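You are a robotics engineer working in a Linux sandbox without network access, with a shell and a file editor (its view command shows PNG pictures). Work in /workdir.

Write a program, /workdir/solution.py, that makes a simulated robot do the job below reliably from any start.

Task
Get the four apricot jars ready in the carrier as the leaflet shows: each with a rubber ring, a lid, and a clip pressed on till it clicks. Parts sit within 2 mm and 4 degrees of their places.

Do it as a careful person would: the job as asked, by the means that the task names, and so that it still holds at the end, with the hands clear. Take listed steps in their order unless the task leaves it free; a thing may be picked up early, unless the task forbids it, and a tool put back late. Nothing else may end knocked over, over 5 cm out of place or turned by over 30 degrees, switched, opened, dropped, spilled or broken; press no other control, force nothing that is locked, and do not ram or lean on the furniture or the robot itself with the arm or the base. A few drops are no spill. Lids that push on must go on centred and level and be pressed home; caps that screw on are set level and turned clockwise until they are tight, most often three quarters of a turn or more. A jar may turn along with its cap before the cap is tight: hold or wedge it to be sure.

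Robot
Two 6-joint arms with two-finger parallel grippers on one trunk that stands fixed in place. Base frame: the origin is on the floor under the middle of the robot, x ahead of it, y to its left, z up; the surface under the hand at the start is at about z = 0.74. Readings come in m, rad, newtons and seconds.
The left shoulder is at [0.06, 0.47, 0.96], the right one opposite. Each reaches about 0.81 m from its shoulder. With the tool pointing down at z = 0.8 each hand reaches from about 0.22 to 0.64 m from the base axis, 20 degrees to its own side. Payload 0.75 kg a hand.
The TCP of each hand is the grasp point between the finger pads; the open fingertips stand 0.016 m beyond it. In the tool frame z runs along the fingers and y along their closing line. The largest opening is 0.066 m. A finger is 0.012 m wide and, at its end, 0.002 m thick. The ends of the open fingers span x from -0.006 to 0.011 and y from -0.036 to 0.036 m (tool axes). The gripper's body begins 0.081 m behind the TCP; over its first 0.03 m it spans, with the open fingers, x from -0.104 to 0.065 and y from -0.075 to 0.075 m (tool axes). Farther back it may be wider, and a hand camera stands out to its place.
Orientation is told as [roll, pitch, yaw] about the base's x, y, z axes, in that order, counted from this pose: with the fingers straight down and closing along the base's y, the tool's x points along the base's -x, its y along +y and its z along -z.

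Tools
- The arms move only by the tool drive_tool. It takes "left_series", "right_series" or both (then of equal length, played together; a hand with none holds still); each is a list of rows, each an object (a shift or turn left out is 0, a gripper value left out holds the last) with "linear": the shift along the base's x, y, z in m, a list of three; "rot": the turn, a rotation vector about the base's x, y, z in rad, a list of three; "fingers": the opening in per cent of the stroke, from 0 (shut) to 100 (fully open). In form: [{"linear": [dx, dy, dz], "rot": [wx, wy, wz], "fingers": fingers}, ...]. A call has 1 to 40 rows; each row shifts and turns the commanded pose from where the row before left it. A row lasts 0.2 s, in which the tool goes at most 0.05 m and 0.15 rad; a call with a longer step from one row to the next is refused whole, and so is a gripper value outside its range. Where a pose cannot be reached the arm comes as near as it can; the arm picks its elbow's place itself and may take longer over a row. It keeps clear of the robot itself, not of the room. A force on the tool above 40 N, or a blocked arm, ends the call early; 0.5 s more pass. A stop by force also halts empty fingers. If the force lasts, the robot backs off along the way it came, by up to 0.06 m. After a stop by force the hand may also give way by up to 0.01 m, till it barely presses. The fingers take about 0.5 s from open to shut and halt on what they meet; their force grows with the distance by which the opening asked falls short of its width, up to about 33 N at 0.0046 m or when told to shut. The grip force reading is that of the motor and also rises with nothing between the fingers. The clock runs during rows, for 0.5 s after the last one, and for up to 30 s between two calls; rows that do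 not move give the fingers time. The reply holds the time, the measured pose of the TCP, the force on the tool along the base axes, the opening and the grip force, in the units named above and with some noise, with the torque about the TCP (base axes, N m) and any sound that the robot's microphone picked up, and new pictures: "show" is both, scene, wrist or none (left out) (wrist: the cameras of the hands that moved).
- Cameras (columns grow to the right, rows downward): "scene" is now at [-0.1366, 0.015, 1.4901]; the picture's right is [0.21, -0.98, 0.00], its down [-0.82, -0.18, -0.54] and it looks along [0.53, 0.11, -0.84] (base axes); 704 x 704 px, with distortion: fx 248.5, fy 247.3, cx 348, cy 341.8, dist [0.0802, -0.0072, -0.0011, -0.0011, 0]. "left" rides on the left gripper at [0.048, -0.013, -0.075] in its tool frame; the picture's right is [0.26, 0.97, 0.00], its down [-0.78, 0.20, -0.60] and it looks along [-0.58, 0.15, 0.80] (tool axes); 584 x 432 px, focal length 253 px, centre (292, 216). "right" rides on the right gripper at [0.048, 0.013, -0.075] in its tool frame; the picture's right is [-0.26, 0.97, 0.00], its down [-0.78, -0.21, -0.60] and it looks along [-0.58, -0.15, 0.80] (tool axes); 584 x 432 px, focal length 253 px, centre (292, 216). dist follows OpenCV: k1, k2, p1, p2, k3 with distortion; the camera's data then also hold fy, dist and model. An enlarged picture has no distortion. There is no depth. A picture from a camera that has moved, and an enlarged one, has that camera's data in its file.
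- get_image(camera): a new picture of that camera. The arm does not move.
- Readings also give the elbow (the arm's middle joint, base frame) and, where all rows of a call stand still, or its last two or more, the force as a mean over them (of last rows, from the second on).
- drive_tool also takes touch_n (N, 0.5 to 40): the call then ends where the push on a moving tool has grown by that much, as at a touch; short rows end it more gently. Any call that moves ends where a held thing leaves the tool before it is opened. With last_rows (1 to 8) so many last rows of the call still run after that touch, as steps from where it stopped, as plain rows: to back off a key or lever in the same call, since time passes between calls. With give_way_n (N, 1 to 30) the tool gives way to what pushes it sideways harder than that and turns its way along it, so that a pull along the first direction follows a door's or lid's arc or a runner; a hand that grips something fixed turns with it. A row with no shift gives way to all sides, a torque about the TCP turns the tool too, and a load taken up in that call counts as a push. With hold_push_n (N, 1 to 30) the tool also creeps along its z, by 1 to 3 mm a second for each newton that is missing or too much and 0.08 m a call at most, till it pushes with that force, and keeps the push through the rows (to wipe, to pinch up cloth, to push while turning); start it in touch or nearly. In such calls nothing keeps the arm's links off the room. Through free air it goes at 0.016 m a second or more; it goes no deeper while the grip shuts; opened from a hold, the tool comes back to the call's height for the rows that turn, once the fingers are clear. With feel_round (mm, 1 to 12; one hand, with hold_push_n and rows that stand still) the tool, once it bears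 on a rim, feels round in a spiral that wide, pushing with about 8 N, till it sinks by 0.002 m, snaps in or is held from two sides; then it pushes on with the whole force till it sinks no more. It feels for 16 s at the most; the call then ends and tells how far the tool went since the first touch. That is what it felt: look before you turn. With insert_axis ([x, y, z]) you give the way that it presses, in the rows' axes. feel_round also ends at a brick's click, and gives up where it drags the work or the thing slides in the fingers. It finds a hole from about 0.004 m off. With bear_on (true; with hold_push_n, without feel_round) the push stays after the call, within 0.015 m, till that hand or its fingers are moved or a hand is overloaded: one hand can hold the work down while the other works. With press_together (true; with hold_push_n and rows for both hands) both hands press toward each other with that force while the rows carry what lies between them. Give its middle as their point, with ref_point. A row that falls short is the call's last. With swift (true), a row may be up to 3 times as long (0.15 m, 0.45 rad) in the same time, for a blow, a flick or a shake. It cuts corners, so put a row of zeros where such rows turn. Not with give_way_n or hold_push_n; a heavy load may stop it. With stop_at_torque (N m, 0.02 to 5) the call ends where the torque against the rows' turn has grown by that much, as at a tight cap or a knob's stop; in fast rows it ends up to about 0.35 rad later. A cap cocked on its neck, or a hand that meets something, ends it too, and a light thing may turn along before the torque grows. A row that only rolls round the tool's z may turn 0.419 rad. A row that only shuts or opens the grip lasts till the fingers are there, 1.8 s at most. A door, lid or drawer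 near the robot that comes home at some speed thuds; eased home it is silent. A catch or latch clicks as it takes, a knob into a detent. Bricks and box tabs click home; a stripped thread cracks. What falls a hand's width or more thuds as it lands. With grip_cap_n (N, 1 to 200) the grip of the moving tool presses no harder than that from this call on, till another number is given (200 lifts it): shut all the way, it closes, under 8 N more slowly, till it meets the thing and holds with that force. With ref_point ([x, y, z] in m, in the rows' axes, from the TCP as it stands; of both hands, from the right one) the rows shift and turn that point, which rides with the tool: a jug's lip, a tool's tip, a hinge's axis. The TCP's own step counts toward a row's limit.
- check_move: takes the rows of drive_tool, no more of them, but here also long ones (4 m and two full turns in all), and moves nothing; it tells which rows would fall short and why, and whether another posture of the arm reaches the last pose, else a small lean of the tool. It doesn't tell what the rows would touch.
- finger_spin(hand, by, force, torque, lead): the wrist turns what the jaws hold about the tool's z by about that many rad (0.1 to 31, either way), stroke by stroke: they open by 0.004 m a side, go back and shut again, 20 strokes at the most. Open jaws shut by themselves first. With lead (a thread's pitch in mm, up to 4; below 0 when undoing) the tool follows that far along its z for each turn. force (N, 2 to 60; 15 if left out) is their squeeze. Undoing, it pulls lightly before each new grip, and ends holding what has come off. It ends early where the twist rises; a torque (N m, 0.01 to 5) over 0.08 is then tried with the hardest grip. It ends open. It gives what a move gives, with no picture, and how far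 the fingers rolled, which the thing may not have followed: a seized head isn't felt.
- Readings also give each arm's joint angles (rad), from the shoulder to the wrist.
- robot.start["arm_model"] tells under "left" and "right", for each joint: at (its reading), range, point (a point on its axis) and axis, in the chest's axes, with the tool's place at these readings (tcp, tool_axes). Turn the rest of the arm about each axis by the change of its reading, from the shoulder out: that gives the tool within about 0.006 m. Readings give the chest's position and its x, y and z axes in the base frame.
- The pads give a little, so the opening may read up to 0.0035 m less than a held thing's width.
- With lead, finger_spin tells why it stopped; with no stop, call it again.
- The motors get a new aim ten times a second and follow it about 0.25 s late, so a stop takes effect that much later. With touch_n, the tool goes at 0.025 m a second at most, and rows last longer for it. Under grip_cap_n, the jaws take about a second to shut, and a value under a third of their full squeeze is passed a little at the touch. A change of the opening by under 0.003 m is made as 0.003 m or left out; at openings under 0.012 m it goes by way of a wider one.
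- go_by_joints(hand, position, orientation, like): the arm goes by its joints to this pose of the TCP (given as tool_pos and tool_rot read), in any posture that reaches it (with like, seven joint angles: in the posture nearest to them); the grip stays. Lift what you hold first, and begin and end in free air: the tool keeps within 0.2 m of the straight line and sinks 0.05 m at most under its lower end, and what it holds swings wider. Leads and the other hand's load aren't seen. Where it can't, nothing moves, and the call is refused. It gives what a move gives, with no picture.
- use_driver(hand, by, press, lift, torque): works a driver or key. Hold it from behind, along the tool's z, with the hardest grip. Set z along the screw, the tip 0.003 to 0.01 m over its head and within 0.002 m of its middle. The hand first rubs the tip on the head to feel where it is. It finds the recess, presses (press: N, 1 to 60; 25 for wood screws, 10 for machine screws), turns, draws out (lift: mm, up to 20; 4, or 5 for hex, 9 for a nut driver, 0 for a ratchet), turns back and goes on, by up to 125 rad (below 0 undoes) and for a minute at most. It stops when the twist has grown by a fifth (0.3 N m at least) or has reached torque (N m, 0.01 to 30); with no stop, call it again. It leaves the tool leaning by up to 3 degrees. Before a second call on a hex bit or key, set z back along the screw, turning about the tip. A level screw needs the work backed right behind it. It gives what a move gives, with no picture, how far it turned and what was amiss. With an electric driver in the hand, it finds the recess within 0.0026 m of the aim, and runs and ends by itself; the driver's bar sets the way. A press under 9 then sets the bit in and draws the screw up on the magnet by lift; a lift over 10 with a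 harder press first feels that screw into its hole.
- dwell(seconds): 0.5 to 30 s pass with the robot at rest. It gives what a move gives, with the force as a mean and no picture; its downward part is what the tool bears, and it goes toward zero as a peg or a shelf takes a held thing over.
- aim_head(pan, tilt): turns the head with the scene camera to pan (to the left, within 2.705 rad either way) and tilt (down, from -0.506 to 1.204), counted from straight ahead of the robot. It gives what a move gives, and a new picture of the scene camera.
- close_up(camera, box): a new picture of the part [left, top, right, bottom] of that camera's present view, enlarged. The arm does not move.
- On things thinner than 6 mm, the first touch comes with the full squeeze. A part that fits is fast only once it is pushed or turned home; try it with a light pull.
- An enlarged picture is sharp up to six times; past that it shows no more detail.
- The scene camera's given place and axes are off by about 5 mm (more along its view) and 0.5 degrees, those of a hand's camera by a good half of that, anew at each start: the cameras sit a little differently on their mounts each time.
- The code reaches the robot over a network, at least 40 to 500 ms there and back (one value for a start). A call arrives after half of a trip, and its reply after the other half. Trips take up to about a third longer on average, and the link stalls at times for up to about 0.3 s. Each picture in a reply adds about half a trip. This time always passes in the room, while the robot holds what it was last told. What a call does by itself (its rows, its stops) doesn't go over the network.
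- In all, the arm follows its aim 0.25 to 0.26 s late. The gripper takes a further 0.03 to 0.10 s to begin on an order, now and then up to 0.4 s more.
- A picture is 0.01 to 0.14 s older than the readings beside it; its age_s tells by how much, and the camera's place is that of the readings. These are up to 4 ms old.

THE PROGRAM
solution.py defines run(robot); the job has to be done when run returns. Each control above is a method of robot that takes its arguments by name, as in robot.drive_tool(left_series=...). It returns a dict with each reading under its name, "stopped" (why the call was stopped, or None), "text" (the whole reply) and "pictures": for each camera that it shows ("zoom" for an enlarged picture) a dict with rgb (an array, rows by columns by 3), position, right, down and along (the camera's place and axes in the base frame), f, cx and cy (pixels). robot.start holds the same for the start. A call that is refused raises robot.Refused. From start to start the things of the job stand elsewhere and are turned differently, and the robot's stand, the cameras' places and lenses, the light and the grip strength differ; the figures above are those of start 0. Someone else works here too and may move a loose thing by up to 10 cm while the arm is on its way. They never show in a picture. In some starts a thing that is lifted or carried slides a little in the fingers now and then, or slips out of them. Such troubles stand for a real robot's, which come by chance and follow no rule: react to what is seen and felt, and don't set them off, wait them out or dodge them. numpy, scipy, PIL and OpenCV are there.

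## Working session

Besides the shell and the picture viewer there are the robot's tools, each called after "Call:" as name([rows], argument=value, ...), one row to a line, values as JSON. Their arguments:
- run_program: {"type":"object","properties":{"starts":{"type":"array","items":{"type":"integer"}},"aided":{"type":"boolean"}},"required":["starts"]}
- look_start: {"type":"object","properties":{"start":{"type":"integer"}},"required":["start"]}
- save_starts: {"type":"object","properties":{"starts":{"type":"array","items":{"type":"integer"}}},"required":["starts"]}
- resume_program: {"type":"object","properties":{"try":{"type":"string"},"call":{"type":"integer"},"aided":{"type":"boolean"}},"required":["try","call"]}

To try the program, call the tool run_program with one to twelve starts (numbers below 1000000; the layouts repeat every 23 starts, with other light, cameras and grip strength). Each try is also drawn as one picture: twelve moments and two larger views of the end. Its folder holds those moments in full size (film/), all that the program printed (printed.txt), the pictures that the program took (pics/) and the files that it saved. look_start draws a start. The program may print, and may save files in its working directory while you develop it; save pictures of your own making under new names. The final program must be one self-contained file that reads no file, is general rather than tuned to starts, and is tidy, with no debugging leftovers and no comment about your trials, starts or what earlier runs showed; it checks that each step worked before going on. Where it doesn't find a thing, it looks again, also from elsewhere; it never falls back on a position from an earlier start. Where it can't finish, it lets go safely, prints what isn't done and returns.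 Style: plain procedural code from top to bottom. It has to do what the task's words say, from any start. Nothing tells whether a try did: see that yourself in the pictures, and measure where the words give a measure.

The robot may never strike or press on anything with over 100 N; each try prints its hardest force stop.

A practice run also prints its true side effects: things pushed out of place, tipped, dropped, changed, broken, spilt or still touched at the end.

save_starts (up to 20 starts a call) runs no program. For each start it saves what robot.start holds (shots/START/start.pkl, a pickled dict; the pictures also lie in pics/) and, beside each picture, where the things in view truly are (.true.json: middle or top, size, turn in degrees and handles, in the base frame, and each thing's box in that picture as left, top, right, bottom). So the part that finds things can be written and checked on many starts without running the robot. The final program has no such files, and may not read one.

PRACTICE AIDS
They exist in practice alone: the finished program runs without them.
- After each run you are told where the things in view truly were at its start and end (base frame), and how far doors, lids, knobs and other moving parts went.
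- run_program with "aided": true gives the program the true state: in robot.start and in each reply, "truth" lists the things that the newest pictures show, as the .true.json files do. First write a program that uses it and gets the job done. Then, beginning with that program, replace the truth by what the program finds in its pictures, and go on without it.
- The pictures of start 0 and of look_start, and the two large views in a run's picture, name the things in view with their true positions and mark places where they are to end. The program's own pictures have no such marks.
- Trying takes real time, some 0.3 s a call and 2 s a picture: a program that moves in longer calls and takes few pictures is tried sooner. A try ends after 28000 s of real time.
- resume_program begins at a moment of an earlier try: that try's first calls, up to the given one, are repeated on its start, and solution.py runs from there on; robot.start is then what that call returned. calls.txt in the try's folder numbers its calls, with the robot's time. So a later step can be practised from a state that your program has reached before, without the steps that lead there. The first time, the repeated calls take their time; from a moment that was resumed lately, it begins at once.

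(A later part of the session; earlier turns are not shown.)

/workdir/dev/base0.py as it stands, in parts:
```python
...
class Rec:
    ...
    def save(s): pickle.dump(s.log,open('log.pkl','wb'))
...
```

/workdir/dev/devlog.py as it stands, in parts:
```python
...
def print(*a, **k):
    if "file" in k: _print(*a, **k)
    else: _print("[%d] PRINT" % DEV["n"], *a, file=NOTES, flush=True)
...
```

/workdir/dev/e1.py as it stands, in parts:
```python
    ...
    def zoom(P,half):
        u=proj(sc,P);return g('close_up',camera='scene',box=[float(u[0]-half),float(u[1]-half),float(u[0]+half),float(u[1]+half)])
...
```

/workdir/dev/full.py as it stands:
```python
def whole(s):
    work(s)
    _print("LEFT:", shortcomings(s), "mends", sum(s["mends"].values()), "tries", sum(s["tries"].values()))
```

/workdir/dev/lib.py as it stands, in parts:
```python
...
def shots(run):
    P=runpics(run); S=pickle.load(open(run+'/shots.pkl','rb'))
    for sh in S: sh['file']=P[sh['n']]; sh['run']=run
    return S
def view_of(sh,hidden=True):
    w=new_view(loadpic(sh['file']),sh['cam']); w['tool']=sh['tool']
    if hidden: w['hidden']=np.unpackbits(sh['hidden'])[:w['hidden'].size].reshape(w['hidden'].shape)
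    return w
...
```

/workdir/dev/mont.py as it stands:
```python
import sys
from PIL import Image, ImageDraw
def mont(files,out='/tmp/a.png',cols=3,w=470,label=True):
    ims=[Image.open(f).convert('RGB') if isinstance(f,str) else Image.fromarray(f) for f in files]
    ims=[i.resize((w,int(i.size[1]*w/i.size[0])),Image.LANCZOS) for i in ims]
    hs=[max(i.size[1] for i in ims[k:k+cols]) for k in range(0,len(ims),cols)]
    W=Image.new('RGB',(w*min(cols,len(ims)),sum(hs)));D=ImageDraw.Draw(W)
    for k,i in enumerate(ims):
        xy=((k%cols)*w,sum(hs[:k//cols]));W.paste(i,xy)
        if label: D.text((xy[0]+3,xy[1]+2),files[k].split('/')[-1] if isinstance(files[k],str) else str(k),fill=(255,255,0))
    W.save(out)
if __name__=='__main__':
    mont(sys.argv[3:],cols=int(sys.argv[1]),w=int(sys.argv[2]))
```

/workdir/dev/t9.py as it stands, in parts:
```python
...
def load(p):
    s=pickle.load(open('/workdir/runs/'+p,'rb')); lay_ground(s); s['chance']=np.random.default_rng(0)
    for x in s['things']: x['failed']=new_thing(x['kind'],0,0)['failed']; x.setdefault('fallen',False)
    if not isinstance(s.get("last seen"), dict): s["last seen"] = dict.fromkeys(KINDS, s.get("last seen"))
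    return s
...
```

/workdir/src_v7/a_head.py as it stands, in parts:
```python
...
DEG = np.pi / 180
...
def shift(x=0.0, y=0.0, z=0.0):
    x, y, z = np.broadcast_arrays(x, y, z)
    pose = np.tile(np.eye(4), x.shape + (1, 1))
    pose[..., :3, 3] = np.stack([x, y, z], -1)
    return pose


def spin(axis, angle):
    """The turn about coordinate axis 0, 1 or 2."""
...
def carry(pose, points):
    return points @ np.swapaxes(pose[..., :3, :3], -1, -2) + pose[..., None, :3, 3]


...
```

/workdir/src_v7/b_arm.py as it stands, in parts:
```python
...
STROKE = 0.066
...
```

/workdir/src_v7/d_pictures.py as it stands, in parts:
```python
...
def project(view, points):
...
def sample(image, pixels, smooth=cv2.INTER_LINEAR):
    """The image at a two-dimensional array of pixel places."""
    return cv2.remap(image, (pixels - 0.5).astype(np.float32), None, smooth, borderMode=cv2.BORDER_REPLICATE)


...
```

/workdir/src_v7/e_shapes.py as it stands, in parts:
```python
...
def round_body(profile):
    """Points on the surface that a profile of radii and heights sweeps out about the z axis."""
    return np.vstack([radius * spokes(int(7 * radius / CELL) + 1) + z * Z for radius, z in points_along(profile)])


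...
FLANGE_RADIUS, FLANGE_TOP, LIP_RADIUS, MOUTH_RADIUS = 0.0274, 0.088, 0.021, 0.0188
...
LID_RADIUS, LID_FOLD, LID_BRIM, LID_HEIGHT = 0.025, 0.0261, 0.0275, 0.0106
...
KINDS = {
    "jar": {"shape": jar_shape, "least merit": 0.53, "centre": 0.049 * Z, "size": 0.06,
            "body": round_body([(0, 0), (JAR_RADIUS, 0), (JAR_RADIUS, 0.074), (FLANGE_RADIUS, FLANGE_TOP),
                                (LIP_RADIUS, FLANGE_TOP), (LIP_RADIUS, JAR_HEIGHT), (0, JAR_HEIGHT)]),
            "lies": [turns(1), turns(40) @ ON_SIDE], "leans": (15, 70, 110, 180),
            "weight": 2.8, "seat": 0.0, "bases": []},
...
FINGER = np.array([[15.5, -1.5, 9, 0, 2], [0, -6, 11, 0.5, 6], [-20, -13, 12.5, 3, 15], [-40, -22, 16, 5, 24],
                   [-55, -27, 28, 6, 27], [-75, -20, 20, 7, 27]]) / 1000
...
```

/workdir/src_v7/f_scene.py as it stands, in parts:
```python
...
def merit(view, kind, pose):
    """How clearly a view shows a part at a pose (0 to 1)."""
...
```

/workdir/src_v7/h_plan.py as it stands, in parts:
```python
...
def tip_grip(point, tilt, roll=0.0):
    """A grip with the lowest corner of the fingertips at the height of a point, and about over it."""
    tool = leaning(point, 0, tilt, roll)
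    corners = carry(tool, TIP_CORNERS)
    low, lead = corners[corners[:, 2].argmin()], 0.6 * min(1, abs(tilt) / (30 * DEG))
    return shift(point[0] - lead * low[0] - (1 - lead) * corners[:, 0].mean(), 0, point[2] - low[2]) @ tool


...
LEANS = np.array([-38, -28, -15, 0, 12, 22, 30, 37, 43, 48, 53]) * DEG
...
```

View /tmp/a.png

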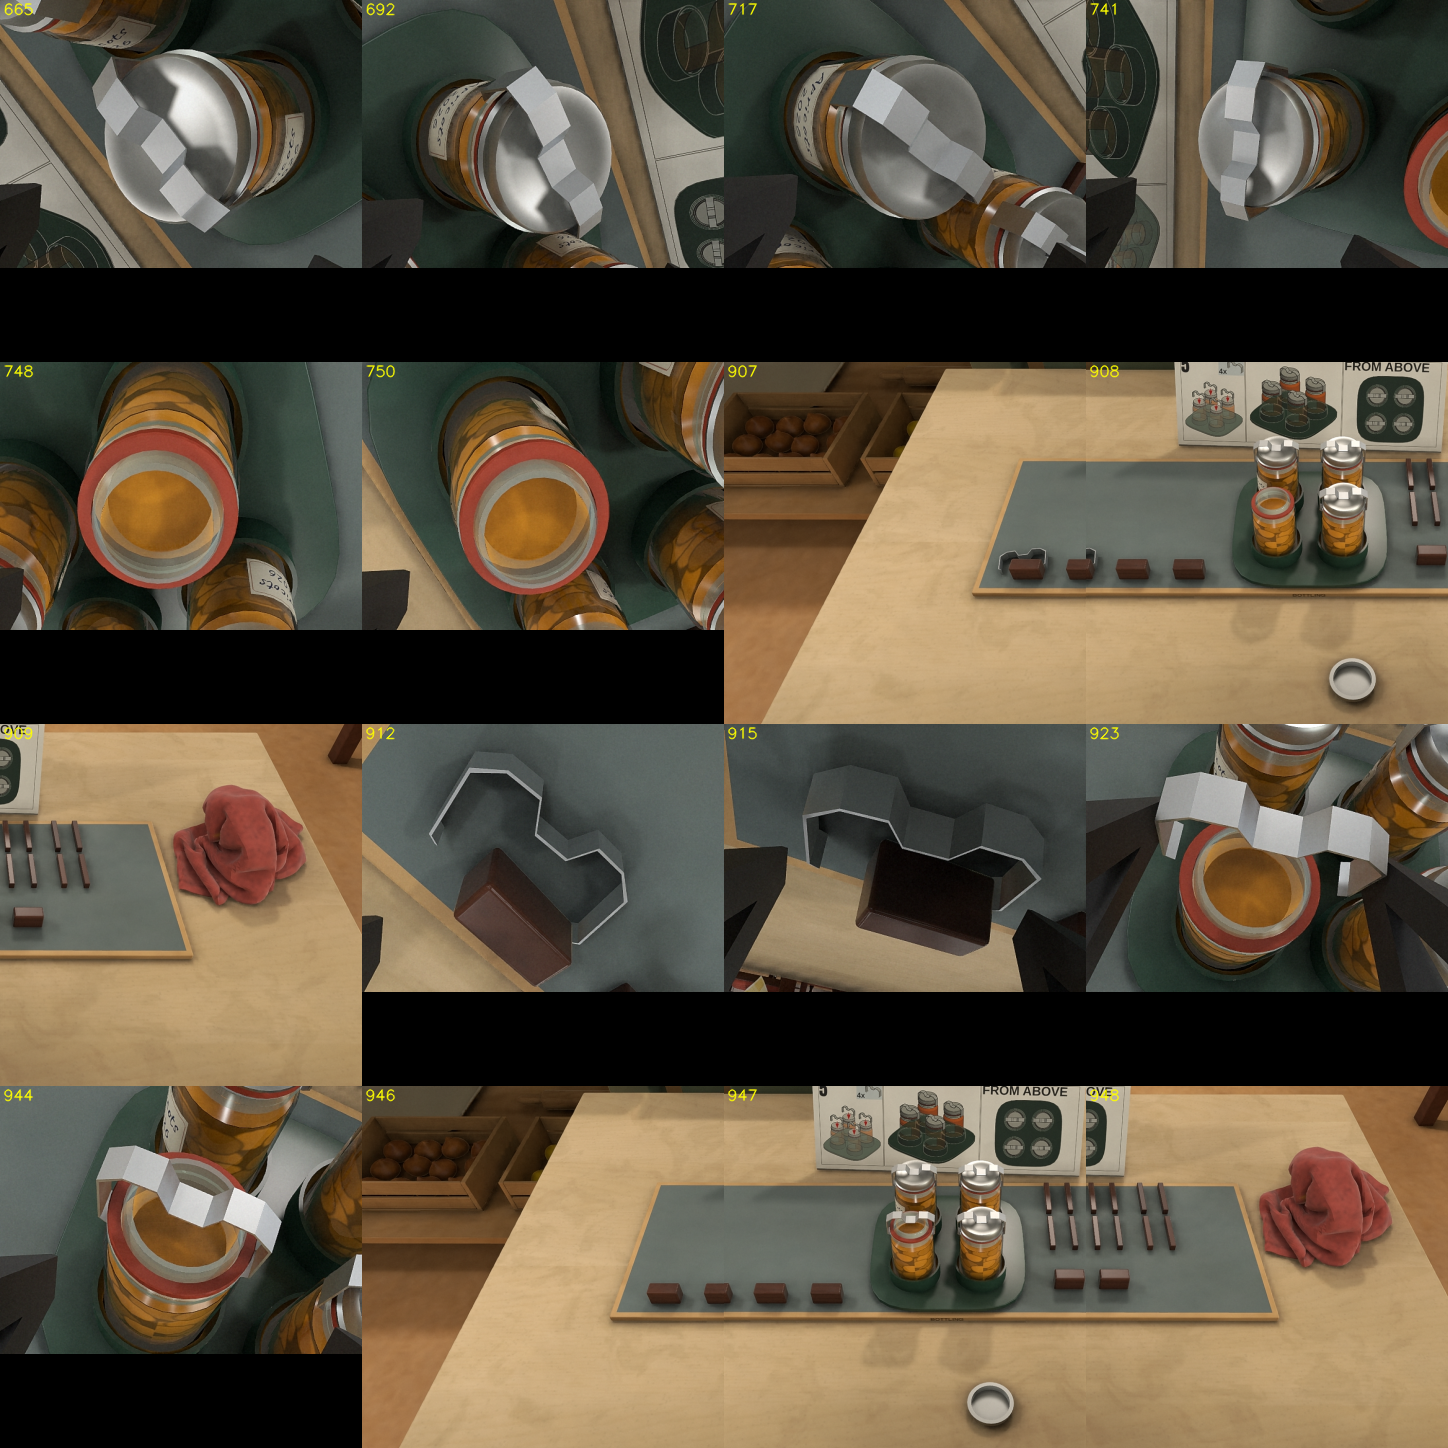

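```bash
cd /workdir && cat dev/peek.py; cp dev/peek.py solution.py
```

```text
def run(robot):
    print({k: v for k, v in robot.start.items() if k not in ("pictures", "arm_model", "text", "truth")})
    r = robot.get_image(camera="right")
    r = robot.close_up(camera="scene", box=[290, 250, 430, 390])
```

Call:
resume_program(try="048_start120", call=708)

```text
start 120: the program ran to its end; ended at 1814 s after 2 calls; force stops 0; side effects: none; picture: runs/049_start120/film.png
truly, at the start (base frame, m): jar carrier middle [0.54, 0.025, 0.764], turned -90.0 degrees; apricot jar middle [0.676, 0.302, 0.798], turned 141.0 degrees; rubber ring middle [0.645, -0.14, 0.761], turned -90.0 degrees; tin lid middle [0.668, -0.293, 0.754], turned -115.0 degrees; apricot jar middle [0.559, 0.319, 0.798], turned 167.0 degrees; rubber ring middle [0.645, -0.215, 0.761], turned -90.0 degrees; tin lid middle [0.573, -0.305, 0.754], turned -90.0 degrees; apricot jar middle [0.525, 0.225, 0.798], turned -90.0 degrees; rubber ring middle [0.573, -0.14, 0.761], turned -90.0 degrees; tin lid middle [0.497, -0.305, 0.754], turned -90.0 degrees; apricot jar middle [0.639, 0.486, 0.769], turned 177.0 degrees; rubber ring middle [0.573, -0.215, 0.761], turned -90.0 degrees; tin lid middle [0.419, -0.207, 0.753], turned 116.0 degrees; spring clip middle [0.454, 0.234, 0.755], turned 32.0 degrees; spring clip middle [0.305, 0.216, 0.746], turned -168.0 degrees; spring clip middle [0.474, 0.346, 0.755], turned 99.0 degrees
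truly, at the end (base frame, m): jar carrier middle [0.54, 0.025, 0.764], turned -90.0 degrees; apricot jar middle [0.495, -0.019, 0.806], turned 96.0 degrees; rubber ring middle [0.495, 0.069, 0.847], turned -71.0 degrees; tin lid middle [0.298, -0.029, 0.745], turned 171.0 degrees; apricot jar middle [0.586, 0.07, 0.806], turned -161.0 degrees; rubber ring middle [0.585, -0.02, 0.847], turned -31.0 degrees; tin lid middle [0.495, -0.019, 0.854], turned -15.0 degrees; apricot jar middle [0.584, -0.02, 0.806], turned 135.0 degrees; rubber ring middle [0.495, -0.018, 0.847], turned -76.0 degrees; tin lid middle [0.586, 0.069, 0.854], turned -131.0 degrees; apricot jar middle [0.495, 0.069, 0.806], turned 97.0 degrees; rubber ring middle [0.586, 0.07, 0.847], turned -131.0 degrees; tin lid middle [0.585, -0.019, 0.854], turned -33.0 degrees; spring clip middle [0.586, 0.07, 0.854], turned 91.0 degrees; spring clip middle [0.305, 0.216, 0.746], turned -168.0 degrees; spring clip middle [0.474, 0.346, 0.755], turned 99.0 degrees
{'stopped': None, 'time_s': 1813.0, 'left_tool_pos': [0.5832, 0.0777, 0.8586], 'left_tool_rot': [0.021, -0.939, -1.068], 'left_wrist_force': [-0.9, -0.7, -0.8], 'left_ft_torque': [-0.02, -0.01, 0.06], 'left_opening': 0.0655, 'left_finger_force': 0.0, 'left_joint angles': [0.52, 0.777, 0.0, 1.34, 1.232, 0.442, -1.543], 'left_elbow': [0.279, 0.3439, 1.1319], 'right_tool_pos': [0.2595, -0.5314, 1.0838], 'right_tool_rot': [0.004, -0.166, -0.29], 'right_wrist_force': [-0.6, 0.4, -0.6], 'right_ft_torque': [0.0, 0.02, -0.01], 'right_opening': 0.0659, 'right_finger_force': 0.0, 'right_joint angles': [-0.304, -0.604, 0.0, 2.04, 0.007, 1.539, -0.014], 'right_elbow': [-0.0558, -0.434, 1.2409], "left joints allow a turn about the tool's z of": [1.396, -4.538],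 'chest position': [-0.0002, 0.0, 0.96], 'chest axes': [[1.0, 0.0, 0.0], [0.0, 1.0, 0.0], [0.0, 0.0, 1.0]], 'head pan, tilt': [0.002, 0.843]}
```

```bash
cd /workdir; wc -l solution.py; ls runs | tail -3; ls runs/049_start120/pics runs/049_start120/film | head -30; sed -n '694,718p' runs/048_start120/calls.txt | tr '\n' ';'
```

```text
4 solution.py
048_start126
048_start127
049_start120
runs/049_start120/film:
00_0s.png
01_50s.png
02_92s.png
03_180s.png
04_292s.png
05_411s.png
06_632s.png
07_825s.png
08_1022s.png
09_1260s.png
10_1475s.png
11_1814s.png

runs/049_start120/pics:
773_right.json
773_right.png
774_zoom.json
774_zoom.png
694 1779.9 s close_up;695 1780.7 s close_up;696 1781.5 s close_up;697 1783.8 s go_by_joints;698 1789.6 s drive_tool;699 1791.6 s drive_tool;700 1793.5 s drive_tool;701 1795.6 s drive_tool;702 1798.2 s drive_tool;703 1800.6 s drive_tool;704 1803.1 s drive_tool;705 1805.5 s drive_tool;706 1808.1 s drive_tool;707 1810.5 s drive_tool;708 1813.0 s drive_tool;709 1814.7 s drive_tool;710 1816.6 s drive_tool;711 1819.1 s drive_tool;712 1822.0 s drive_tool;713 1823.5 s drive_tool;714 1825.1 s drive_tool;715 1827.9 s drive_tool;716 1834.2 s drive_tool;717 1834.7 s close_up;718 1841.4 s drive_tool;
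```

Call:
resume_program(try="048_start120", call=699)

```text
start 120: the program ran to its end; ended at 1793 s after 2 calls; force stops 0; side effects: none; picture: runs/050_start120/film.png
truly, at the start (base frame, m): jar carrier middle [0.54, 0.025, 0.764], turned -90.0 degrees; apricot jar middle [0.676, 0.302, 0.798], turned 141.0 degrees; rubber ring middle [0.645, -0.14, 0.761], turned -90.0 degrees; tin lid middle [0.668, -0.293, 0.754], turned -115.0 degrees; apricot jar middle [0.559, 0.319, 0.798], turned 167.0 degrees; rubber ring middle [0.645, -0.215, 0.761], turned -90.0 degrees; tin lid middle [0.573, -0.305, 0.754], turned -90.0 degrees; apricot jar middle [0.525, 0.225, 0.798], turned -90.0 degrees; rubber ring middle [0.573, -0.14, 0.761], turned -90.0 degrees; tin lid middle [0.497, -0.305, 0.754], turned -90.0 degrees; apricot jar middle [0.639, 0.486, 0.769], turned 177.0 degrees; rubber ring middle [0.573, -0.215, 0.761], turned -90.0 degrees; tin lid middle [0.419, -0.207, 0.753], turned 116.0 degrees; spring clip middle [0.454, 0.234, 0.755], turned 32.0 degrees; spring clip middle [0.305, 0.216, 0.746], turned -168.0 degrees; spring clip middle [0.474, 0.346, 0.755], turned 99.0 degrees
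truly, at the end (base frame, m): jar carrier middle [0.54, 0.025, 0.764], turned -90.0 degrees; apricot jar middle [0.495, -0.019, 0.806], turned 96.0 degrees; rubber ring middle [0.495, 0.07, 0.847], turned -88.0 degrees; tin lid middle [0.494, 0.071, 0.854], turned -25.0 degrees; apricot jar middle [0.586, 0.07, 0.806], turned -161.0 degrees; rubber ring middle [0.585, -0.02, 0.847], turned -31.0 degrees; tin lid middle [0.495, -0.019, 0.854], turned -15.0 degrees; apricot jar middle [0.584, -0.02, 0.806], turned 135.0 degrees; rubber ring middle [0.495, -0.018, 0.847], turned -76.0 degrees; tin lid middle [0.586, 0.069, 0.854], turned -131.0 degrees; apricot jar middle [0.495, 0.07, 0.806], turned 82.0 degrees; rubber ring middle [0.586, 0.07, 0.847], turned -131.0 degrees; tin lid middle [0.585, -0.019, 0.854], turned -33.0 degrees; spring clip middle [0.586, 0.07, 0.854], turned 91.0 degrees; spring clip middle [0.305, 0.216, 0.746], turned -168.0 degrees; spring clip middle [0.474, 0.346, 0.755], turned 99.0 degrees
{'stopped': None, 'time_s': 1791.6, 'left_tool_pos': [0.5825, 0.0785, 0.8794], 'left_tool_rot': [0.025, -0.937, -1.077], 'left_wrist_force': [-1.0, -1.0, 0.1], 'left_ft_torque': [0.08, -0.12, 0.11], 'left_opening': 0.0655, 'left_finger_force': 0.0, 'left_joint angles': [0.518, 0.737, 0.0, 1.335, 1.145, 0.461, -1.454], 'left_elbow': [0.273, 0.3479, 1.1419], 'right_tool_pos': [0.2595, -0.5314, 1.0838], 'right_tool_rot': [0.004, -0.166, -0.29], 'right_wrist_force': [-0.6, 0.4, -0.6], 'right_ft_torque': [0.0, 0.02, -0.01], 'right_opening': 0.0659, 'right_finger_force': 0.0, 'right_joint angles': [-0.304, -0.604, 0.0, 2.04, 0.007, 1.539, -0.014], 'right_elbow': [-0.0558, -0.434, 1.2409], "left joints allow a turn about the tool's z of": [1.571, -4.538], 'chest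 position': [-0.0002, 0.0, 0.96], 'chest axes': [[1.0, 0.0, 0.0], [0.0, 1.0, 0.0], [0.0, 0.0, 1.0]], 'head pan, tilt': [0.002, 0.843]}
```

```bash
cd /workdir && cat src/e_shapes.py; python3 -c "
from PIL import Image
import glob
a=[Image.open(sorted(glob.glob('runs/%s_start120/pics/*zoom.png'%r))[-1]) for r in ('050','049')]
o=Image.new('RGB',(1408,704)); o.paste(a[0],(0,0)); o.paste(a[1],(704,0)); o.save('/tmp/a.png')"
```

```text
# ---------------------------------------------------------------- the shapes of things
#
# Each thing has a shape, for finding it in pictures, and a body: points all over it, for keeping clear of it.

CELL = 0.0015


def box_body(centre, half, step=CELL):
    """Points on the top of a box."""
    return centre + np.stack(grid(*[np.linspace(-h, h, int(2 * h / step) + 2) for h in half[:2]], [half[2]]), 1)


def points_along(corners):
    return np.vstack([np.linspace(a, b, int(np.linalg.norm(np.subtract(a, b)) / CELL) + 2)
                      for a, b in zip(corners, corners[1:])])


def round_body(profile):
    """Points on the surface that a profile of radii and heights sweeps out about the z axis."""
    return np.vstack([radius * spokes(int(7 * radius / CELL) + 1) + z * Z for radius, z in points_along(profile)])


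# The board's frame has its origin on the mat, under the middle of the carrier.
TABLE = -0.0092
MAT_NEAR, MAT_FAR, MAT_SIDE, MAT_BORDER = -0.1068, 0.1363, 0.3717, 0.007
CARRIER_HALF, POCKET_FLOOR = 0.108, 0.008
POCKETS = [np.array([x, y, POCKET_FLOOR]) for x in (0.045, -0.045) for y in (-0.045, 0.045)]
POCKET_NAMES = ("far right", "far left", "near right", "near left")
POCKET_INNER, POCKET_OUTER, POCKET_DEPTH = 0.0321, 0.0351, 0.0215
BLOCK_HALF = np.array([0.0083, 0.0193, 0.0114])
BLOCKS = [np.array([x, y, BLOCK_HALF[2]])
          for x, y in ((-0.085, 0.16), (-0.085, 0.235), (-0.085, 0.31), (-0.06, -0.165))]
RAIL_HALF = np.array([0.0295, 0.0038, 0.0046])
RAILS = [np.array([x, y + side, RAIL_HALF[2]])
         for x in (0.033, 0.105) for y in (-0.165, -0.24) for side in (-0.016, 0.016)]


def carrier_shape(eye):
    rim = np.vstack([circle_edge(POCKET_INNER, POCKET_DEPTH, LIGHTER),
                     circle_edge(POCKET_OUTER, POCKET_DEPTH, -LIGHTER)])
    return np.vstack([rim + np.r_[pocket, np.zeros(8)] for pocket in POCKETS])


def board_shape(eye):
    corners = [(MAT_NEAR, -MAT_SIDE, 0), (MAT_NEAR, MAT_SIDE, 0), (MAT_FAR, MAT_SIDE, 0), (MAT_FAR, -MAT_SIDE, 0)]
    edges = [line_edge(a, b, out, WARMER, 0.007)
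             for a, b, out in zip(corners, corners[1:] + corners[:1], (-X, Y, X, -Y))]
    edges.append(carrier_shape(eye))
    for centres, half in ((BLOCKS, BLOCK_HALF), (RAILS, RAIL_HALF)):
        for centre in centres:
            edges += box_edges(centre, half, eye, COOLER)
    return np.vstack(edges)


def carrier_body():
    wall = round_body([(POCKET_INNER + CELL, POCKET_DEPTH), (POCKET_OUTER, POCKET_DEPTH)])
    plate = box_body(0, [CARRIER_HALF, CARRIER_HALF, POCKET_FLOOR])
    plate = plate[np.linalg.norm(plate[:, :2], 4, axis=1) < CARRIER_HALF]
    return np.vstack([plate, *[wall + pocket for pocket in POCKETS]])


def board_body():
    mat_half = [(MAT_FAR - MAT_NEAR) / 2 + MAT_BORDER, MAT_SIDE + MAT_BORDER, 0]
    return np.vstack([box_body((MAT_NEAR + MAT_FAR) / 2 * X, mat_half),
                      *[box_body(block, BLOCK_HALF) for block in BLOCKS],
                      *[box_body(rail, RAIL_HALF) for rail in RAILS]])


# The leaflet's frame has its origin in the middle of its lower edge, with z along the card.
LEAFLET_HALF_WIDTH, LEAFLET_HEIGHT, LEAFLET_LEAN = 0.211, 0.302, 30 * DEG
LEAFLET_CORNERS = np.array([[0, 1, 0], [0, -1, 0], [0, -1, 1], [0, 1, 1]]) * [0, LEAFLET_HALF_WIDTH, LEAFLET_HEIGHT]


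def leaflet_shape(eye):
    return np.vstack([line_edge(LEAFLET_CORNERS[k - 1], LEAFLET_CORNERS[k], out, mix, 0.012)
                      for k, (out, mix) in enumerate(((Y, WARMER), (-Z, ANY), (-Y, WARMER), (Z, WARMER)))])


def leaflet_body():
    return box_body(LEAFLET_HEIGHT / 2 * X, [LEAFLET_HEIGHT / 2, LEAFLET_HALF_WIDTH, 0])[:, ::-1]


# A jar's and a lid's frames lie in the middle of their feet, a ring's in its centre. A clip's frame
# lies in the valley of its back, with x along its length.
JAR_RADIUS, JAR_HEIGHT, FRUIT_RADIUS, FRUIT_BOTTOM, FRUIT_TOP = 0.029, 0.098, 0.027, 0.0042, 0.072
FLANGE_RADIUS, FLANGE_TOP, LIP_RADIUS, MOUTH_RADIUS = 0.0274, 0.088, 0.021, 0.0188
RING_INNER, RING_OUTER, RING_HALF = 0.0225, 0.0275, 0.0016
LID_RADIUS, LID_FOLD, LID_BRIM, LID_HEIGHT = 0.025, 0.0261, 0.0275, 0.0106
CLIP_HALF_WIDTH, CLIP_HALF_THICKNESS = 0.0061, 0.0004
CLIP_SIDE = np.array([[6.1, 0, 0], [11, 0, 8.4], [22.1, 0, 7.9], [30, 0, 2], [30, 0, -20.3], [26.8, 0, -21.8]]) / 1000
CLIP_LINE = np.vstack([CLIP_SIDE[::-1] * [-1, 1, 1], CLIP_SIDE])
CLIP_FACETS = np.array([[end + side * CLIP_HALF_WIDTH * Y for end in ends for side in (-1, 1)]
                        for ends in zip(CLIP_LINE, CLIP_LINE[1:])])


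def jar_shape(eye):
    above, below, near = eye[2] > JAR_HEIGHT, eye[2] < 0, facing(eye, JAR_RADIUS)
    return np.vstack([*flank_edges(eye, FRUIT_RADIUS, 0.008, 0.066, -WARMER),
                      *flank_edges(eye, JAR_RADIUS, 0.008, 0.068, ANY),
                      circle_edge(FRUIT_RADIUS, FRUIT_BOTTOM, -WARMER, near != below),
                      circle_edge(FRUIT_RADIUS, FRUIT_BOTTOM, LIGHTER, near & below),
                      circle_edge(FRUIT_RADIUS, FRUIT_TOP, -WARMER, near != (eye[2] > FRUIT_TOP)),
                      circle_edge(FLANGE_RADIUS, FLANGE_TOP, ANY, near | above),
                      circle_edge(LIP_RADIUS, JAR_HEIGHT, ANY, near | above),
                      circle_edge(MOUTH_RADIUS, JAR_HEIGHT, ANY, above)])


def potted_jar_shape(eye):
    outline = jar_shape(eye)
    return outline[outline[:, 2] > POCKET_DEPTH + 0.008]


def ring_shape(eye):
    top = RING_HALF * np.sign(eye[2])
    return np.vstack([circle_edge(RING_OUTER, np.where(facing(eye, RING_OUTER), -top, top), -REDDER),
                      circle_edge(RING_INNER, np.where(facing(eye, RING_INNER), top, -top), REDDER)])


def lid_shape(eye):
    above, near = eye[2] > LID_HEIGHT / 2, facing(eye, LID_RADIUS)
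    return np.vstack([circle_edge(LID_RADIUS, LID_HEIGHT, ANY, near | above),
                      circle_edge(LID_FOLD, 0.0014, ANY, near & above),
                      circle_edge(LID_BRIM, 0.0, ANY, near | ~above)])


def clip_edges():
    """The edges of the clip's strip: both corners of both its rims, and the folds across it."""
    outs = np.cross(Y, unit(np.diff(CLIP_LINE, axis=0)))
    rims = [line_edge(start + offset, end + offset, out, ANY, 0.004)
            for side in (-1, 1) for face in (-1, 1) for start, end, out in zip(CLIP_LINE, CLIP_LINE[1:], outs)
            for offset in [side * CLIP_HALF_WIDTH * Y + face * CLIP_HALF_THICKNESS * out]]
    folds = [line_edge(point - CLIP_HALF_WIDTH * Y, point + CLIP_HALF_WIDTH * Y, X + Z, ANY, 0.004)
             for point in CLIP_LINE]
    return np.vstack(rims + folds)


CLIP_EDGES = clip_edges()


def clip_shape(eye):
    """The strip's edges, but for those whose line of sight passes through the strip."""
    points, rays = CLIP_EDGES[:, None, :3], eye - CLIP_EDGES[:, None, :3]
    starts, spans = CLIP_LINE[:-1] - points, np.diff(CLIP_LINE, axis=0)
    crossing, on_ray, on_span = [a[..., 2] * b[..., 0] - a[..., 0] * b[..., 2] + 1e-12
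                                 for a, b in ((rays, spans), (starts, spans), (starts, rays))]
    through = ((on_ray / crossing > 1e-4) & (np.abs(on_span / crossing - 0.5) < 0.5)
               & (np.abs(points[..., 1] + on_ray / crossing * rays[..., 1]) < CLIP_HALF_WIDTH))
    return np.c_[CLIP_EDGES[:, :10], ~through.any(1)]


def clip_body():
    return np.vstack([points_along(CLIP_LINE) + y * Y for y in np.linspace(-CLIP_HALF_WIDTH, CLIP_HALF_WIDTH, 9)])


def turns(count, whole=2 * np.pi):
    return spin(2, np.arange(count) * whole / count)


ON_SIDE, UPSIDE_DOWN = spin(0, np.pi / 2), spin(0, np.pi)

# For each kind of part: its shape, body and centre, the ways in which it may lie about, or lean after a
# fall, its weight in newtons, the height of its seat over the pocket's floor and the parts that centre it.
KINDS = {
    "jar": {"shape": jar_shape, "least merit": 0.53, "centre": 0.049 * Z, "size": 0.06,
            "body": round_body([(0, 0), (JAR_RADIUS, 0), (JAR_RADIUS, 0.074), (FLANGE_RADIUS, FLANGE_TOP),
                                (LIP_RADIUS, FLANGE_TOP), (LIP_RADIUS, JAR_HEIGHT), (0, JAR_HEIGHT)]),
            "lies": [turns(1), turns(40) @ ON_SIDE], "leans": (15, 70, 110, 180),
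            "weight": 2.8, "seat": 0.0, "bases": []},
    "ring": {"shape": ring_shape, "least merit": 0.58, "centre": 0 * Z, "size": 0.033,
             "body": round_body([(RING_INNER, RING_HALF), (RING_OUTER, RING_HALF), (RING_OUTER, -RING_HALF),
                                 (RING_INNER, -RING_HALF)]),
             "lies": [turns(1), turns(8) @ spin(0, 12 * DEG), turns(12) @ spin(0, 25 * DEG)], "leans": (40, 55, 68, 80),
             "weight": 0.0, "seat": FLANGE_TOP + RING_HALF, "bases": ["jar"]},
    "lid": {"shape": lid_shape, "least merit": 0.66, "centre": 0.005 * Z, "size": 0.033,
            "body": round_body([(0, 0), (LID_BRIM, 0), (LID_RADIUS, LID_HEIGHT), (0, LID_HEIGHT)]),
            "lies": [turns(1), turns(8) @ spin(0, 11 * DEG), turns(12) @ spin(0, 20 * DEG), turns(1) @ UPSIDE_DOWN],
            "leans": (40, 58, 75, 100, 120, 140, 160),
            "weight": 0.0, "seat": FLANGE_TOP + 0.004, "bases": ["jar"]},
    "clip": {"shape": clip_shape, "least merit": 0.55, "centre": -0.007 * Z, "size": 0.037, "body": clip_body(),
             "lies": [*[turns(36) @ spin(0, lean * DEG) for lean in (90, 72, 112)],
                      turns(18, np.pi), turns(18, np.pi) @ UPSIDE_DOWN], "leans": (25, 50, 135, 158),
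             "weight": 0.0, "seat": 0.1035, "bases": ["jar", "lid"]},
}

# Sections of a finger in the tool's frame: z, the span in x, and the span in y counted from the pad.
FINGER = np.array([[15.5, -1.5, 9, 0, 2], [0, -6, 11, 0.5, 6], [-20, -13, 12.5, 3, 15], [-40, -22, 16, 5, 24],
                   [-55, -27, 28, 6, 27], [-75, -20, 20, 7, 27]]) / 1000


def finger_corners(opening):
    return [np.array([[x, side * (opening / 2 + y), z] for z, *spans in FINGER for x in spans[:2] for y in spans[2:]])
            for side in (-1, 1)]


def prism(corners, half_width):
    """Points on the sides of a prism along y, from its corners in x and z (all in millimetres)."""
    rim = np.vstack([np.linspace(a, b, int(np.hypot(*np.subtract(a, b)) / 14) + 1, endpoint=False)
                     for a, b in zip(corners, corners[1:] + corners[:1])])
    across = np.linspace(-half_width, half_width, half_width // 8 + 1)
    return np.array([[x, y, z] for x, z in rim for y in across]) / 1000


# The gripper's rail, its motor with the wrist, its bracket and its camera, each with some room to spare.
GRIPPER = np.vstack([prism([(-25, -70), (23, -70), (23, -106), (-25, -106)], 79),
                     prism([(-40, -83), (33, -83), (37, -130), (48, -200), (0, -250), (-48, -200), (-40, -130)], 36),
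                     prism([(-40, -104), (-61, -104), (-97, -84), (-115, -115), (-68, -137)], 30),
                     prism([(35, -61), (65, -61), (69, -93), (35, -97)], 30)])


def hand_body(opening):
    heights = np.r_[0.0155:-0.01:-0.004, -0.016:-0.075:-0.009]
    spans = np.transpose([np.interp(-heights, -FINGER[:, 0], FINGER[:, k]) for k in range(1, 5)])
    return np.vstack([[[x, side * (opening / 2 + y), z] for z, span in zip(heights, spans) for side in (-1, 1)
                       for x in np.linspace(*span[:2], 4) for y in span[2:]], GRIPPER])
```

View /tmp/a.png

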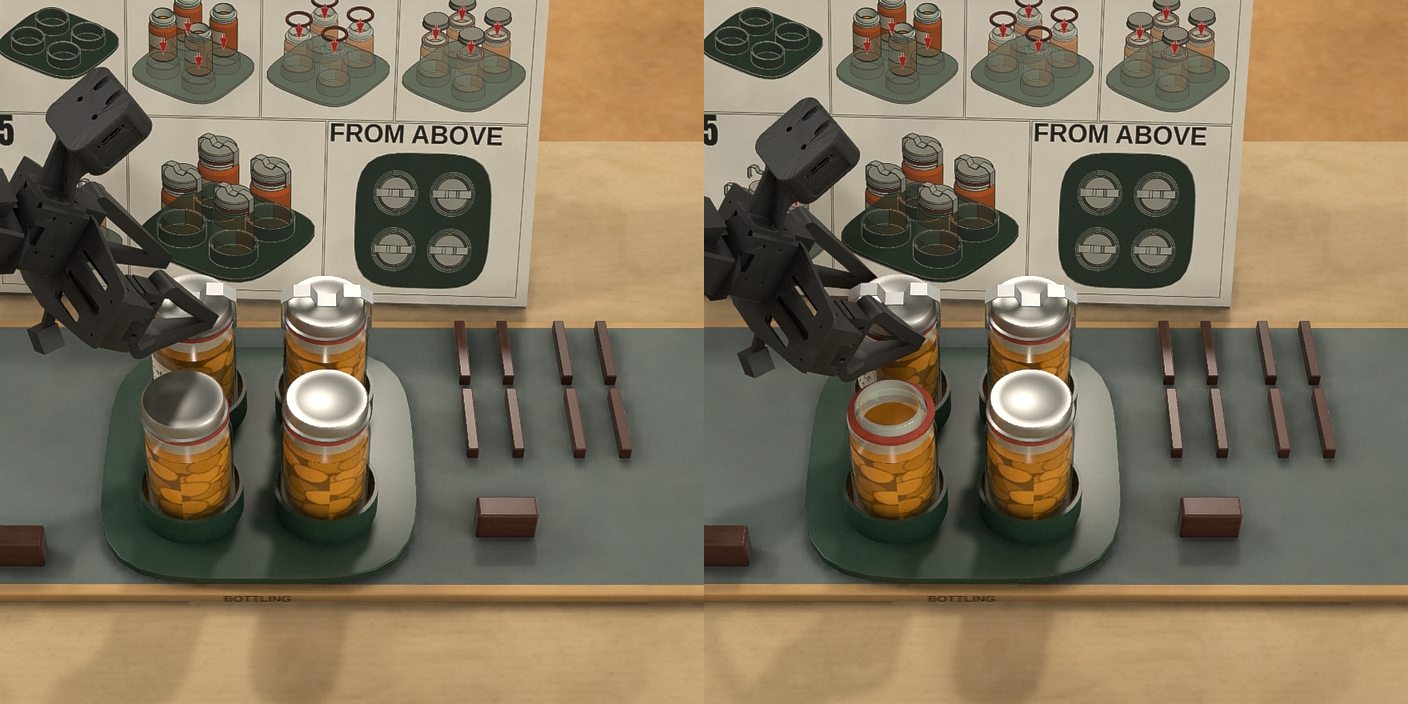

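```bash
cd /workdir && cat > dev/t120.py <<'E'
exec(open('/workdir/dev/lib.py').read())
from scipy.spatial import cKDTree
nb=np.vstack([carry(shift(-0.09,0,0),KINDS['jar']['body']),carry(shift(-0.09,0,KINDS['lid']['seat']),KINDS['lid']['body'])])
T=cKDTree(nb)
def dense(opening):
    heights=np.arange(0.0155,-0.075,-0.001)
    spans = np.transpose([np.interp(-heights, -FINGER[:, 0], FINGER[:, k]) for k in range(1, 5)])
    return np.array([[x, side * (opening / 2 + y), z] for z, span in zip(heights, spans) for side in (-1, 1) for x in np.linspace(*span[:2], 20) for y in span[2:]])
B=dense(STROKE)
for yaw in (-90,-75,-60,-45,-30,-15,0):
    print(yaw,[ '%d:%.1f'%(round(t/DEG),1000*T.query(carry(spin(2,yaw*DEG)@tip_grip((FLANGE_TOP-0.006)*Z,t),B))[0].min()) for t in LEANS[3:]])
tool=spin(2,-60*DEG)@tip_grip((FLANGE_TOP-0.006)*Z,53*DEG)
d,i=T.query(carry(tool,B)); k=d.argmin(); print(B[k],nb[i[k]], tool[:3,3])
E
python3 dev/t120.py
```

```text
-90 ['0:21.6', '12:22.0', '22:22.3', '30:22.6', '37:22.9', '43:23.3', '48:23.6', '53:24.0']
-75 ['0:21.2', '12:19.4', '22:17.7', '30:16.3', '37:15.0', '43:14.1', '48:13.7', '53:13.5']
-60 ['0:25.7', '12:21.8', '22:18.2', '30:14.8', '37:11.3', '43:8.1', '48:5.4', '53:2.6']
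-45 ['0:34.4', '12:29.5', '22:24.2', '30:19.4', '37:14.4', '43:10.0', '48:6.3', '53:2.6']
-30 ['0:43.8', '12:40.5', '22:34.7', '30:28.9', '37:22.1', '43:16.4', '48:11.7', '53:6.7']
-15 ['0:53.1', '12:50.0', '22:41.6', '30:33.1', '37:25.2', '43:18.3', '48:12.5', '53:6.7']
0 ['0:62.0', '12:59.7', '22:50.3', '30:42.1', '37:34.7', '43:28.7', '48:24.2', '53:20.5']
[ 0.014  -0.0518 -0.0285] [-0.0663  0.0079  0.1026] [-0.0041  0.0071  0.0985]
```

Call:
resume_program(try="048_start120", call=701)

```text
start 120: the program ran to its end; ended at 1797 s after 2 calls; force stops 0; side effects: none; picture: runs/051_start120/film.png
truly, at the start (base frame, m): jar carrier middle [0.54, 0.025, 0.764], turned -90.0 degrees; apricot jar middle [0.676, 0.302, 0.798], turned 141.0 degrees; rubber ring middle [0.645, -0.14, 0.761], turned -90.0 degrees; tin lid middle [0.668, -0.293, 0.754], turned -115.0 degrees; apricot jar middle [0.559, 0.319, 0.798], turned 167.0 degrees; rubber ring middle [0.645, -0.215, 0.761], turned -90.0 degrees; tin lid middle [0.573, -0.305, 0.754], turned -90.0 degrees; apricot jar middle [0.525, 0.225, 0.798], turned -90.0 degrees; rubber ring middle [0.573, -0.14, 0.761], turned -90.0 degrees; tin lid middle [0.497, -0.305, 0.754], turned -90.0 degrees; apricot jar middle [0.639, 0.486, 0.769], turned 177.0 degrees; rubber ring middle [0.573, -0.215, 0.761], turned -90.0 degrees; tin lid middle [0.419, -0.207, 0.753], turned 116.0 degrees; spring clip middle [0.454, 0.234, 0.755], turned 32.0 degrees; spring clip middle [0.305, 0.216, 0.746], turned -168.0 degrees; spring clip middle [0.474, 0.346, 0.755], turned 99.0 degrees
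truly, at the end (base frame, m): jar carrier middle [0.54, 0.025, 0.764], turned -90.0 degrees; apricot jar middle [0.495, -0.019, 0.806], turned 96.0 degrees; rubber ring middle [0.495, 0.07, 0.847], turned -88.0 degrees; tin lid middle [0.494, 0.071, 0.854], turned -25.0 degrees; apricot jar middle [0.586, 0.07, 0.806], turned -161.0 degrees; rubber ring middle [0.585, -0.02, 0.847], turned -31.0 degrees; tin lid middle [0.495, -0.019, 0.854], turned -15.0 degrees; apricot jar middle [0.584, -0.02, 0.806], turned 135.0 degrees; rubber ring middle [0.495, -0.018, 0.847], turned -76.0 degrees; tin lid middle [0.586, 0.069, 0.854], turned -131.0 degrees; apricot jar middle [0.494, 0.07, 0.806], turned 82.0 degrees; rubber ring middle [0.586, 0.07, 0.847], turned -131.0 degrees; tin lid middle [0.585, -0.019, 0.854], turned -33.0 degrees; spring clip middle [0.586, 0.07, 0.854], turned 91.0 degrees; spring clip middle [0.305, 0.216, 0.746], turned -168.0 degrees; spring clip middle [0.474, 0.346, 0.755], turned 99.0 degrees
{'stopped': None, 'time_s': 1795.6, 'left_tool_pos': [0.5833, 0.0769, 0.8585], 'left_tool_rot': [0.023, -0.941, -1.075], 'left_wrist_force': [1.7, -2.0, -0.3], 'left_ft_torque': [0.05, 0.0, -0.08], 'left_opening': 0.0655, 'left_finger_force': 0.0, 'left_joint angles': [0.52, 0.78, 0.0, 1.335, 1.232, 0.445, -1.546], 'left_elbow': [0.28, 0.3439, 1.1309], 'right_tool_pos': [0.2595, -0.5314, 1.0838], 'right_tool_rot': [0.004, -0.166, -0.29], 'right_wrist_force': [-0.6, 0.4, -0.6], 'right_ft_torque': [0.0, 0.02, -0.01], 'right_opening': 0.0659, 'right_finger_force': 0.0, 'right_joint angles': [-0.304, -0.604, 0.0, 2.04, 0.007, 1.539, -0.014], 'right_elbow': [-0.0558, -0.434, 1.2409], "left joints allow a turn about the tool's z of": [1.396, -4.538], 'chest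 position': [-0.0002, 0.0, 0.96], 'chest axes': [[1.0, 0.0, 0.0], [0.0, 1.0, 0.0], [0.0, 0.0, 1.0]], 'head pan, tilt': [0.002, 0.843]}
```

```bash
cd /workdir && ls -d runs/04[0-7]_* | tr '\n' ' '; python3 - <<'E'
import pickle
S=pickle.load(open('/workdir/runs/047_start106/shots.pkl','rb'))
print(len(S), {k:(type(v).__name__) for k,v in S[0].items()})
from collections import Counter
print(Counter(x['kind'] for x in S))
E
grep -n "def shot" -A22 dev/full.py
```

```text
runs/040_start69 runs/040_start70 runs/040_start71 runs/040_start72 runs/040_start73 runs/040_start74 runs/040_start75 runs/040_start76 runs/040_start77 runs/040_start78 runs/040_start79 runs/040_start89 runs/041_start69 runs/042_start111 runs/042_start80 runs/042_start81 runs/042_start82 runs/042_start83 runs/042_start84 runs/042_start85 runs/042_start86 runs/042_start87 runs/042_start88 runs/042_start90 runs/042_start91 runs/043_start100 runs/043_start101 runs/043_start102 runs/043_start103 runs/043_start92 runs/043_start93 runs/043_start94 runs/043_start95 runs/043_start96 runs/043_start97 runs/043_start98 runs/043_start99 runs/044_start92 runs/044_start93 runs/044_start95 runs/044_start98 runs/045_start92 runs/046_start92 runs/047_start104 runs/047_start105 runs/047_start106 runs/047_start107 runs/047_start108 runs/047_start109 runs/047_start110 runs/047_start112 runs/047_start113 runs/047_start114 runs/047_start115 runs/047_start134 152 {'n': 'int', 'kind': 'str', 'pose': 'ndarray', 'cam': 'ndarray', 'tool': 'ndarray', 'hidden': 'ndarray', 'size': 'ndarray', 'board': 'ndarray', 'truth': 'list', 'origin': 'ndarray', 'q': 'ndarray'}
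Counter({'lid': 45, 'clip': 37, 'ring': 35, 'jar': 22, 'base jar': 9, 'base lid': 4})
```

```bash
cd /workdir && cat > dev/t121.py <<'E'
exec(open('/workdir/dev/lib.py').read())
FACE=round_body([(0,LID_HEIGHT/2),(0.02,LID_HEIGHT/2)])[::4]
def stats(view,pose):
    px=project(view,carry(pose,FACE))[None]
    ok=(sample(view['hidden'],px,cv2.INTER_NEAREST)[0]==0)&((px[0]>0)&(px[0]<view['size'])).all(1)
    if ok.sum()<10: return None
    r,g,b=np.log(sample(view['image'],px)[0][ok]+10).T
    return np.percentile(r-b,[30,50,70,90])
out=[]
runs=sorted(glob.glob('/workdir/runs/0[34][0-9]_start*'))
for run in runs:
    if not os.path.exists(run+'/shots.pkl') or run.split('/')[-1][:3] not in ('040','042','047','037','038','039'): continue
    try: S=shots(run)
    except Exception as e: print(run,e); continue
    for sh in S:
        if sh['kind'] not in ('lid','base lid','ring','base jar'): continue
        onjar=sh['pose'][2,3]>sh['board'][2,3]+0.08 and np.abs(sh['pose'][:2,3]-sh['board'][:2,3]).max()<0.06
        pose=sh['pose']
        if sh['kind']=='ring':
            if not onjar or pose[2,3]>sh['board'][2,3]+0.101: continue
            pose=shift(*pose[:3,3]+0.0024*Z)
        if sh['kind']=='base jar': pose=shift(*pose[:3,3]+0.092*Z)
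        v=view_of(sh); st=stats(v,pose)
        if st is None: continue
        m=merit(v,'lid',pose) if sh['kind'] in('lid','base lid') else 0
        out.append((run.split('/')[-1],sh['n'],sh['kind'],bool(onjar),m,st))
pickle.dump(out,open('/tmp/warm.pkl','wb'))
for kind in ('lid','base lid','ring','base jar'):
  for onjar in (False,True):
    A=np.array([o[5] for o in out if o[2]==kind and o[3]==onjar and (o[4]>0.5 or 'lid' not in kind)])
    if len(A): print(kind,onjar,len(A)); print(np.percentile(A,[0,1,5,50,95,99,100],axis=0).T.round(2))
E
time python3 dev/t121.py
```

```text
lid False 463
[[-0.2  -0.12 -0.07  0.03  0.15  0.21  0.33]
 [-0.17 -0.09 -0.06  0.04  0.17  0.25  0.37]
 [-0.16 -0.07 -0.04  0.06  0.18  0.29  0.39]
 [-0.13 -0.06 -0.02  0.07  0.2   0.35  0.51]]
lid True 867
[[-0.15 -0.1  -0.06  0.02  0.13  0.17  0.55]
 [-0.14 -0.09 -0.05  0.04  0.14  0.19  1.48]
 [-0.11 -0.08 -0.04  0.05  0.15  0.21  1.54]
 [-0.09 -0.06 -0.03  0.06  0.17  0.22  1.6 ]]
base lid True 192
[[-0.13 -0.11 -0.06  0.02  0.11  0.15  0.18]
 [-0.12 -0.1  -0.05  0.04  0.12  0.16  0.2 ]
 [-0.11 -0.09 -0.04  0.04  0.14  0.17  0.23]
 [-0.11 -0.07 -0.02  0.05  0.16  0.2   0.25]]
ring True 193
[[-0.01  0.04  0.13  0.29  0.47  0.72  0.79]
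 [ 0.22  0.31  0.54  0.85  1.16  1.37  1.44]
 [ 0.63  0.95  1.08  1.34  1.56  1.6   1.61]
 [ 1.22  1.25  1.34  1.45  1.64  1.66  1.69]]
base jar False 328
[[-0.08 -0.07 -0.01  0.12  1.04  1.33  1.52]
 [-0.07 -0.04  0.04  0.24  1.48  1.62  1.68]
 [-0.05  0.02  0.09  0.87  1.56  1.69  1.75]
 [-0.    0.13  0.18  1.21  1.63  1.73  1.83]]
real	0m45.484s
user	0m35.510s
sys	0m5.195s
```

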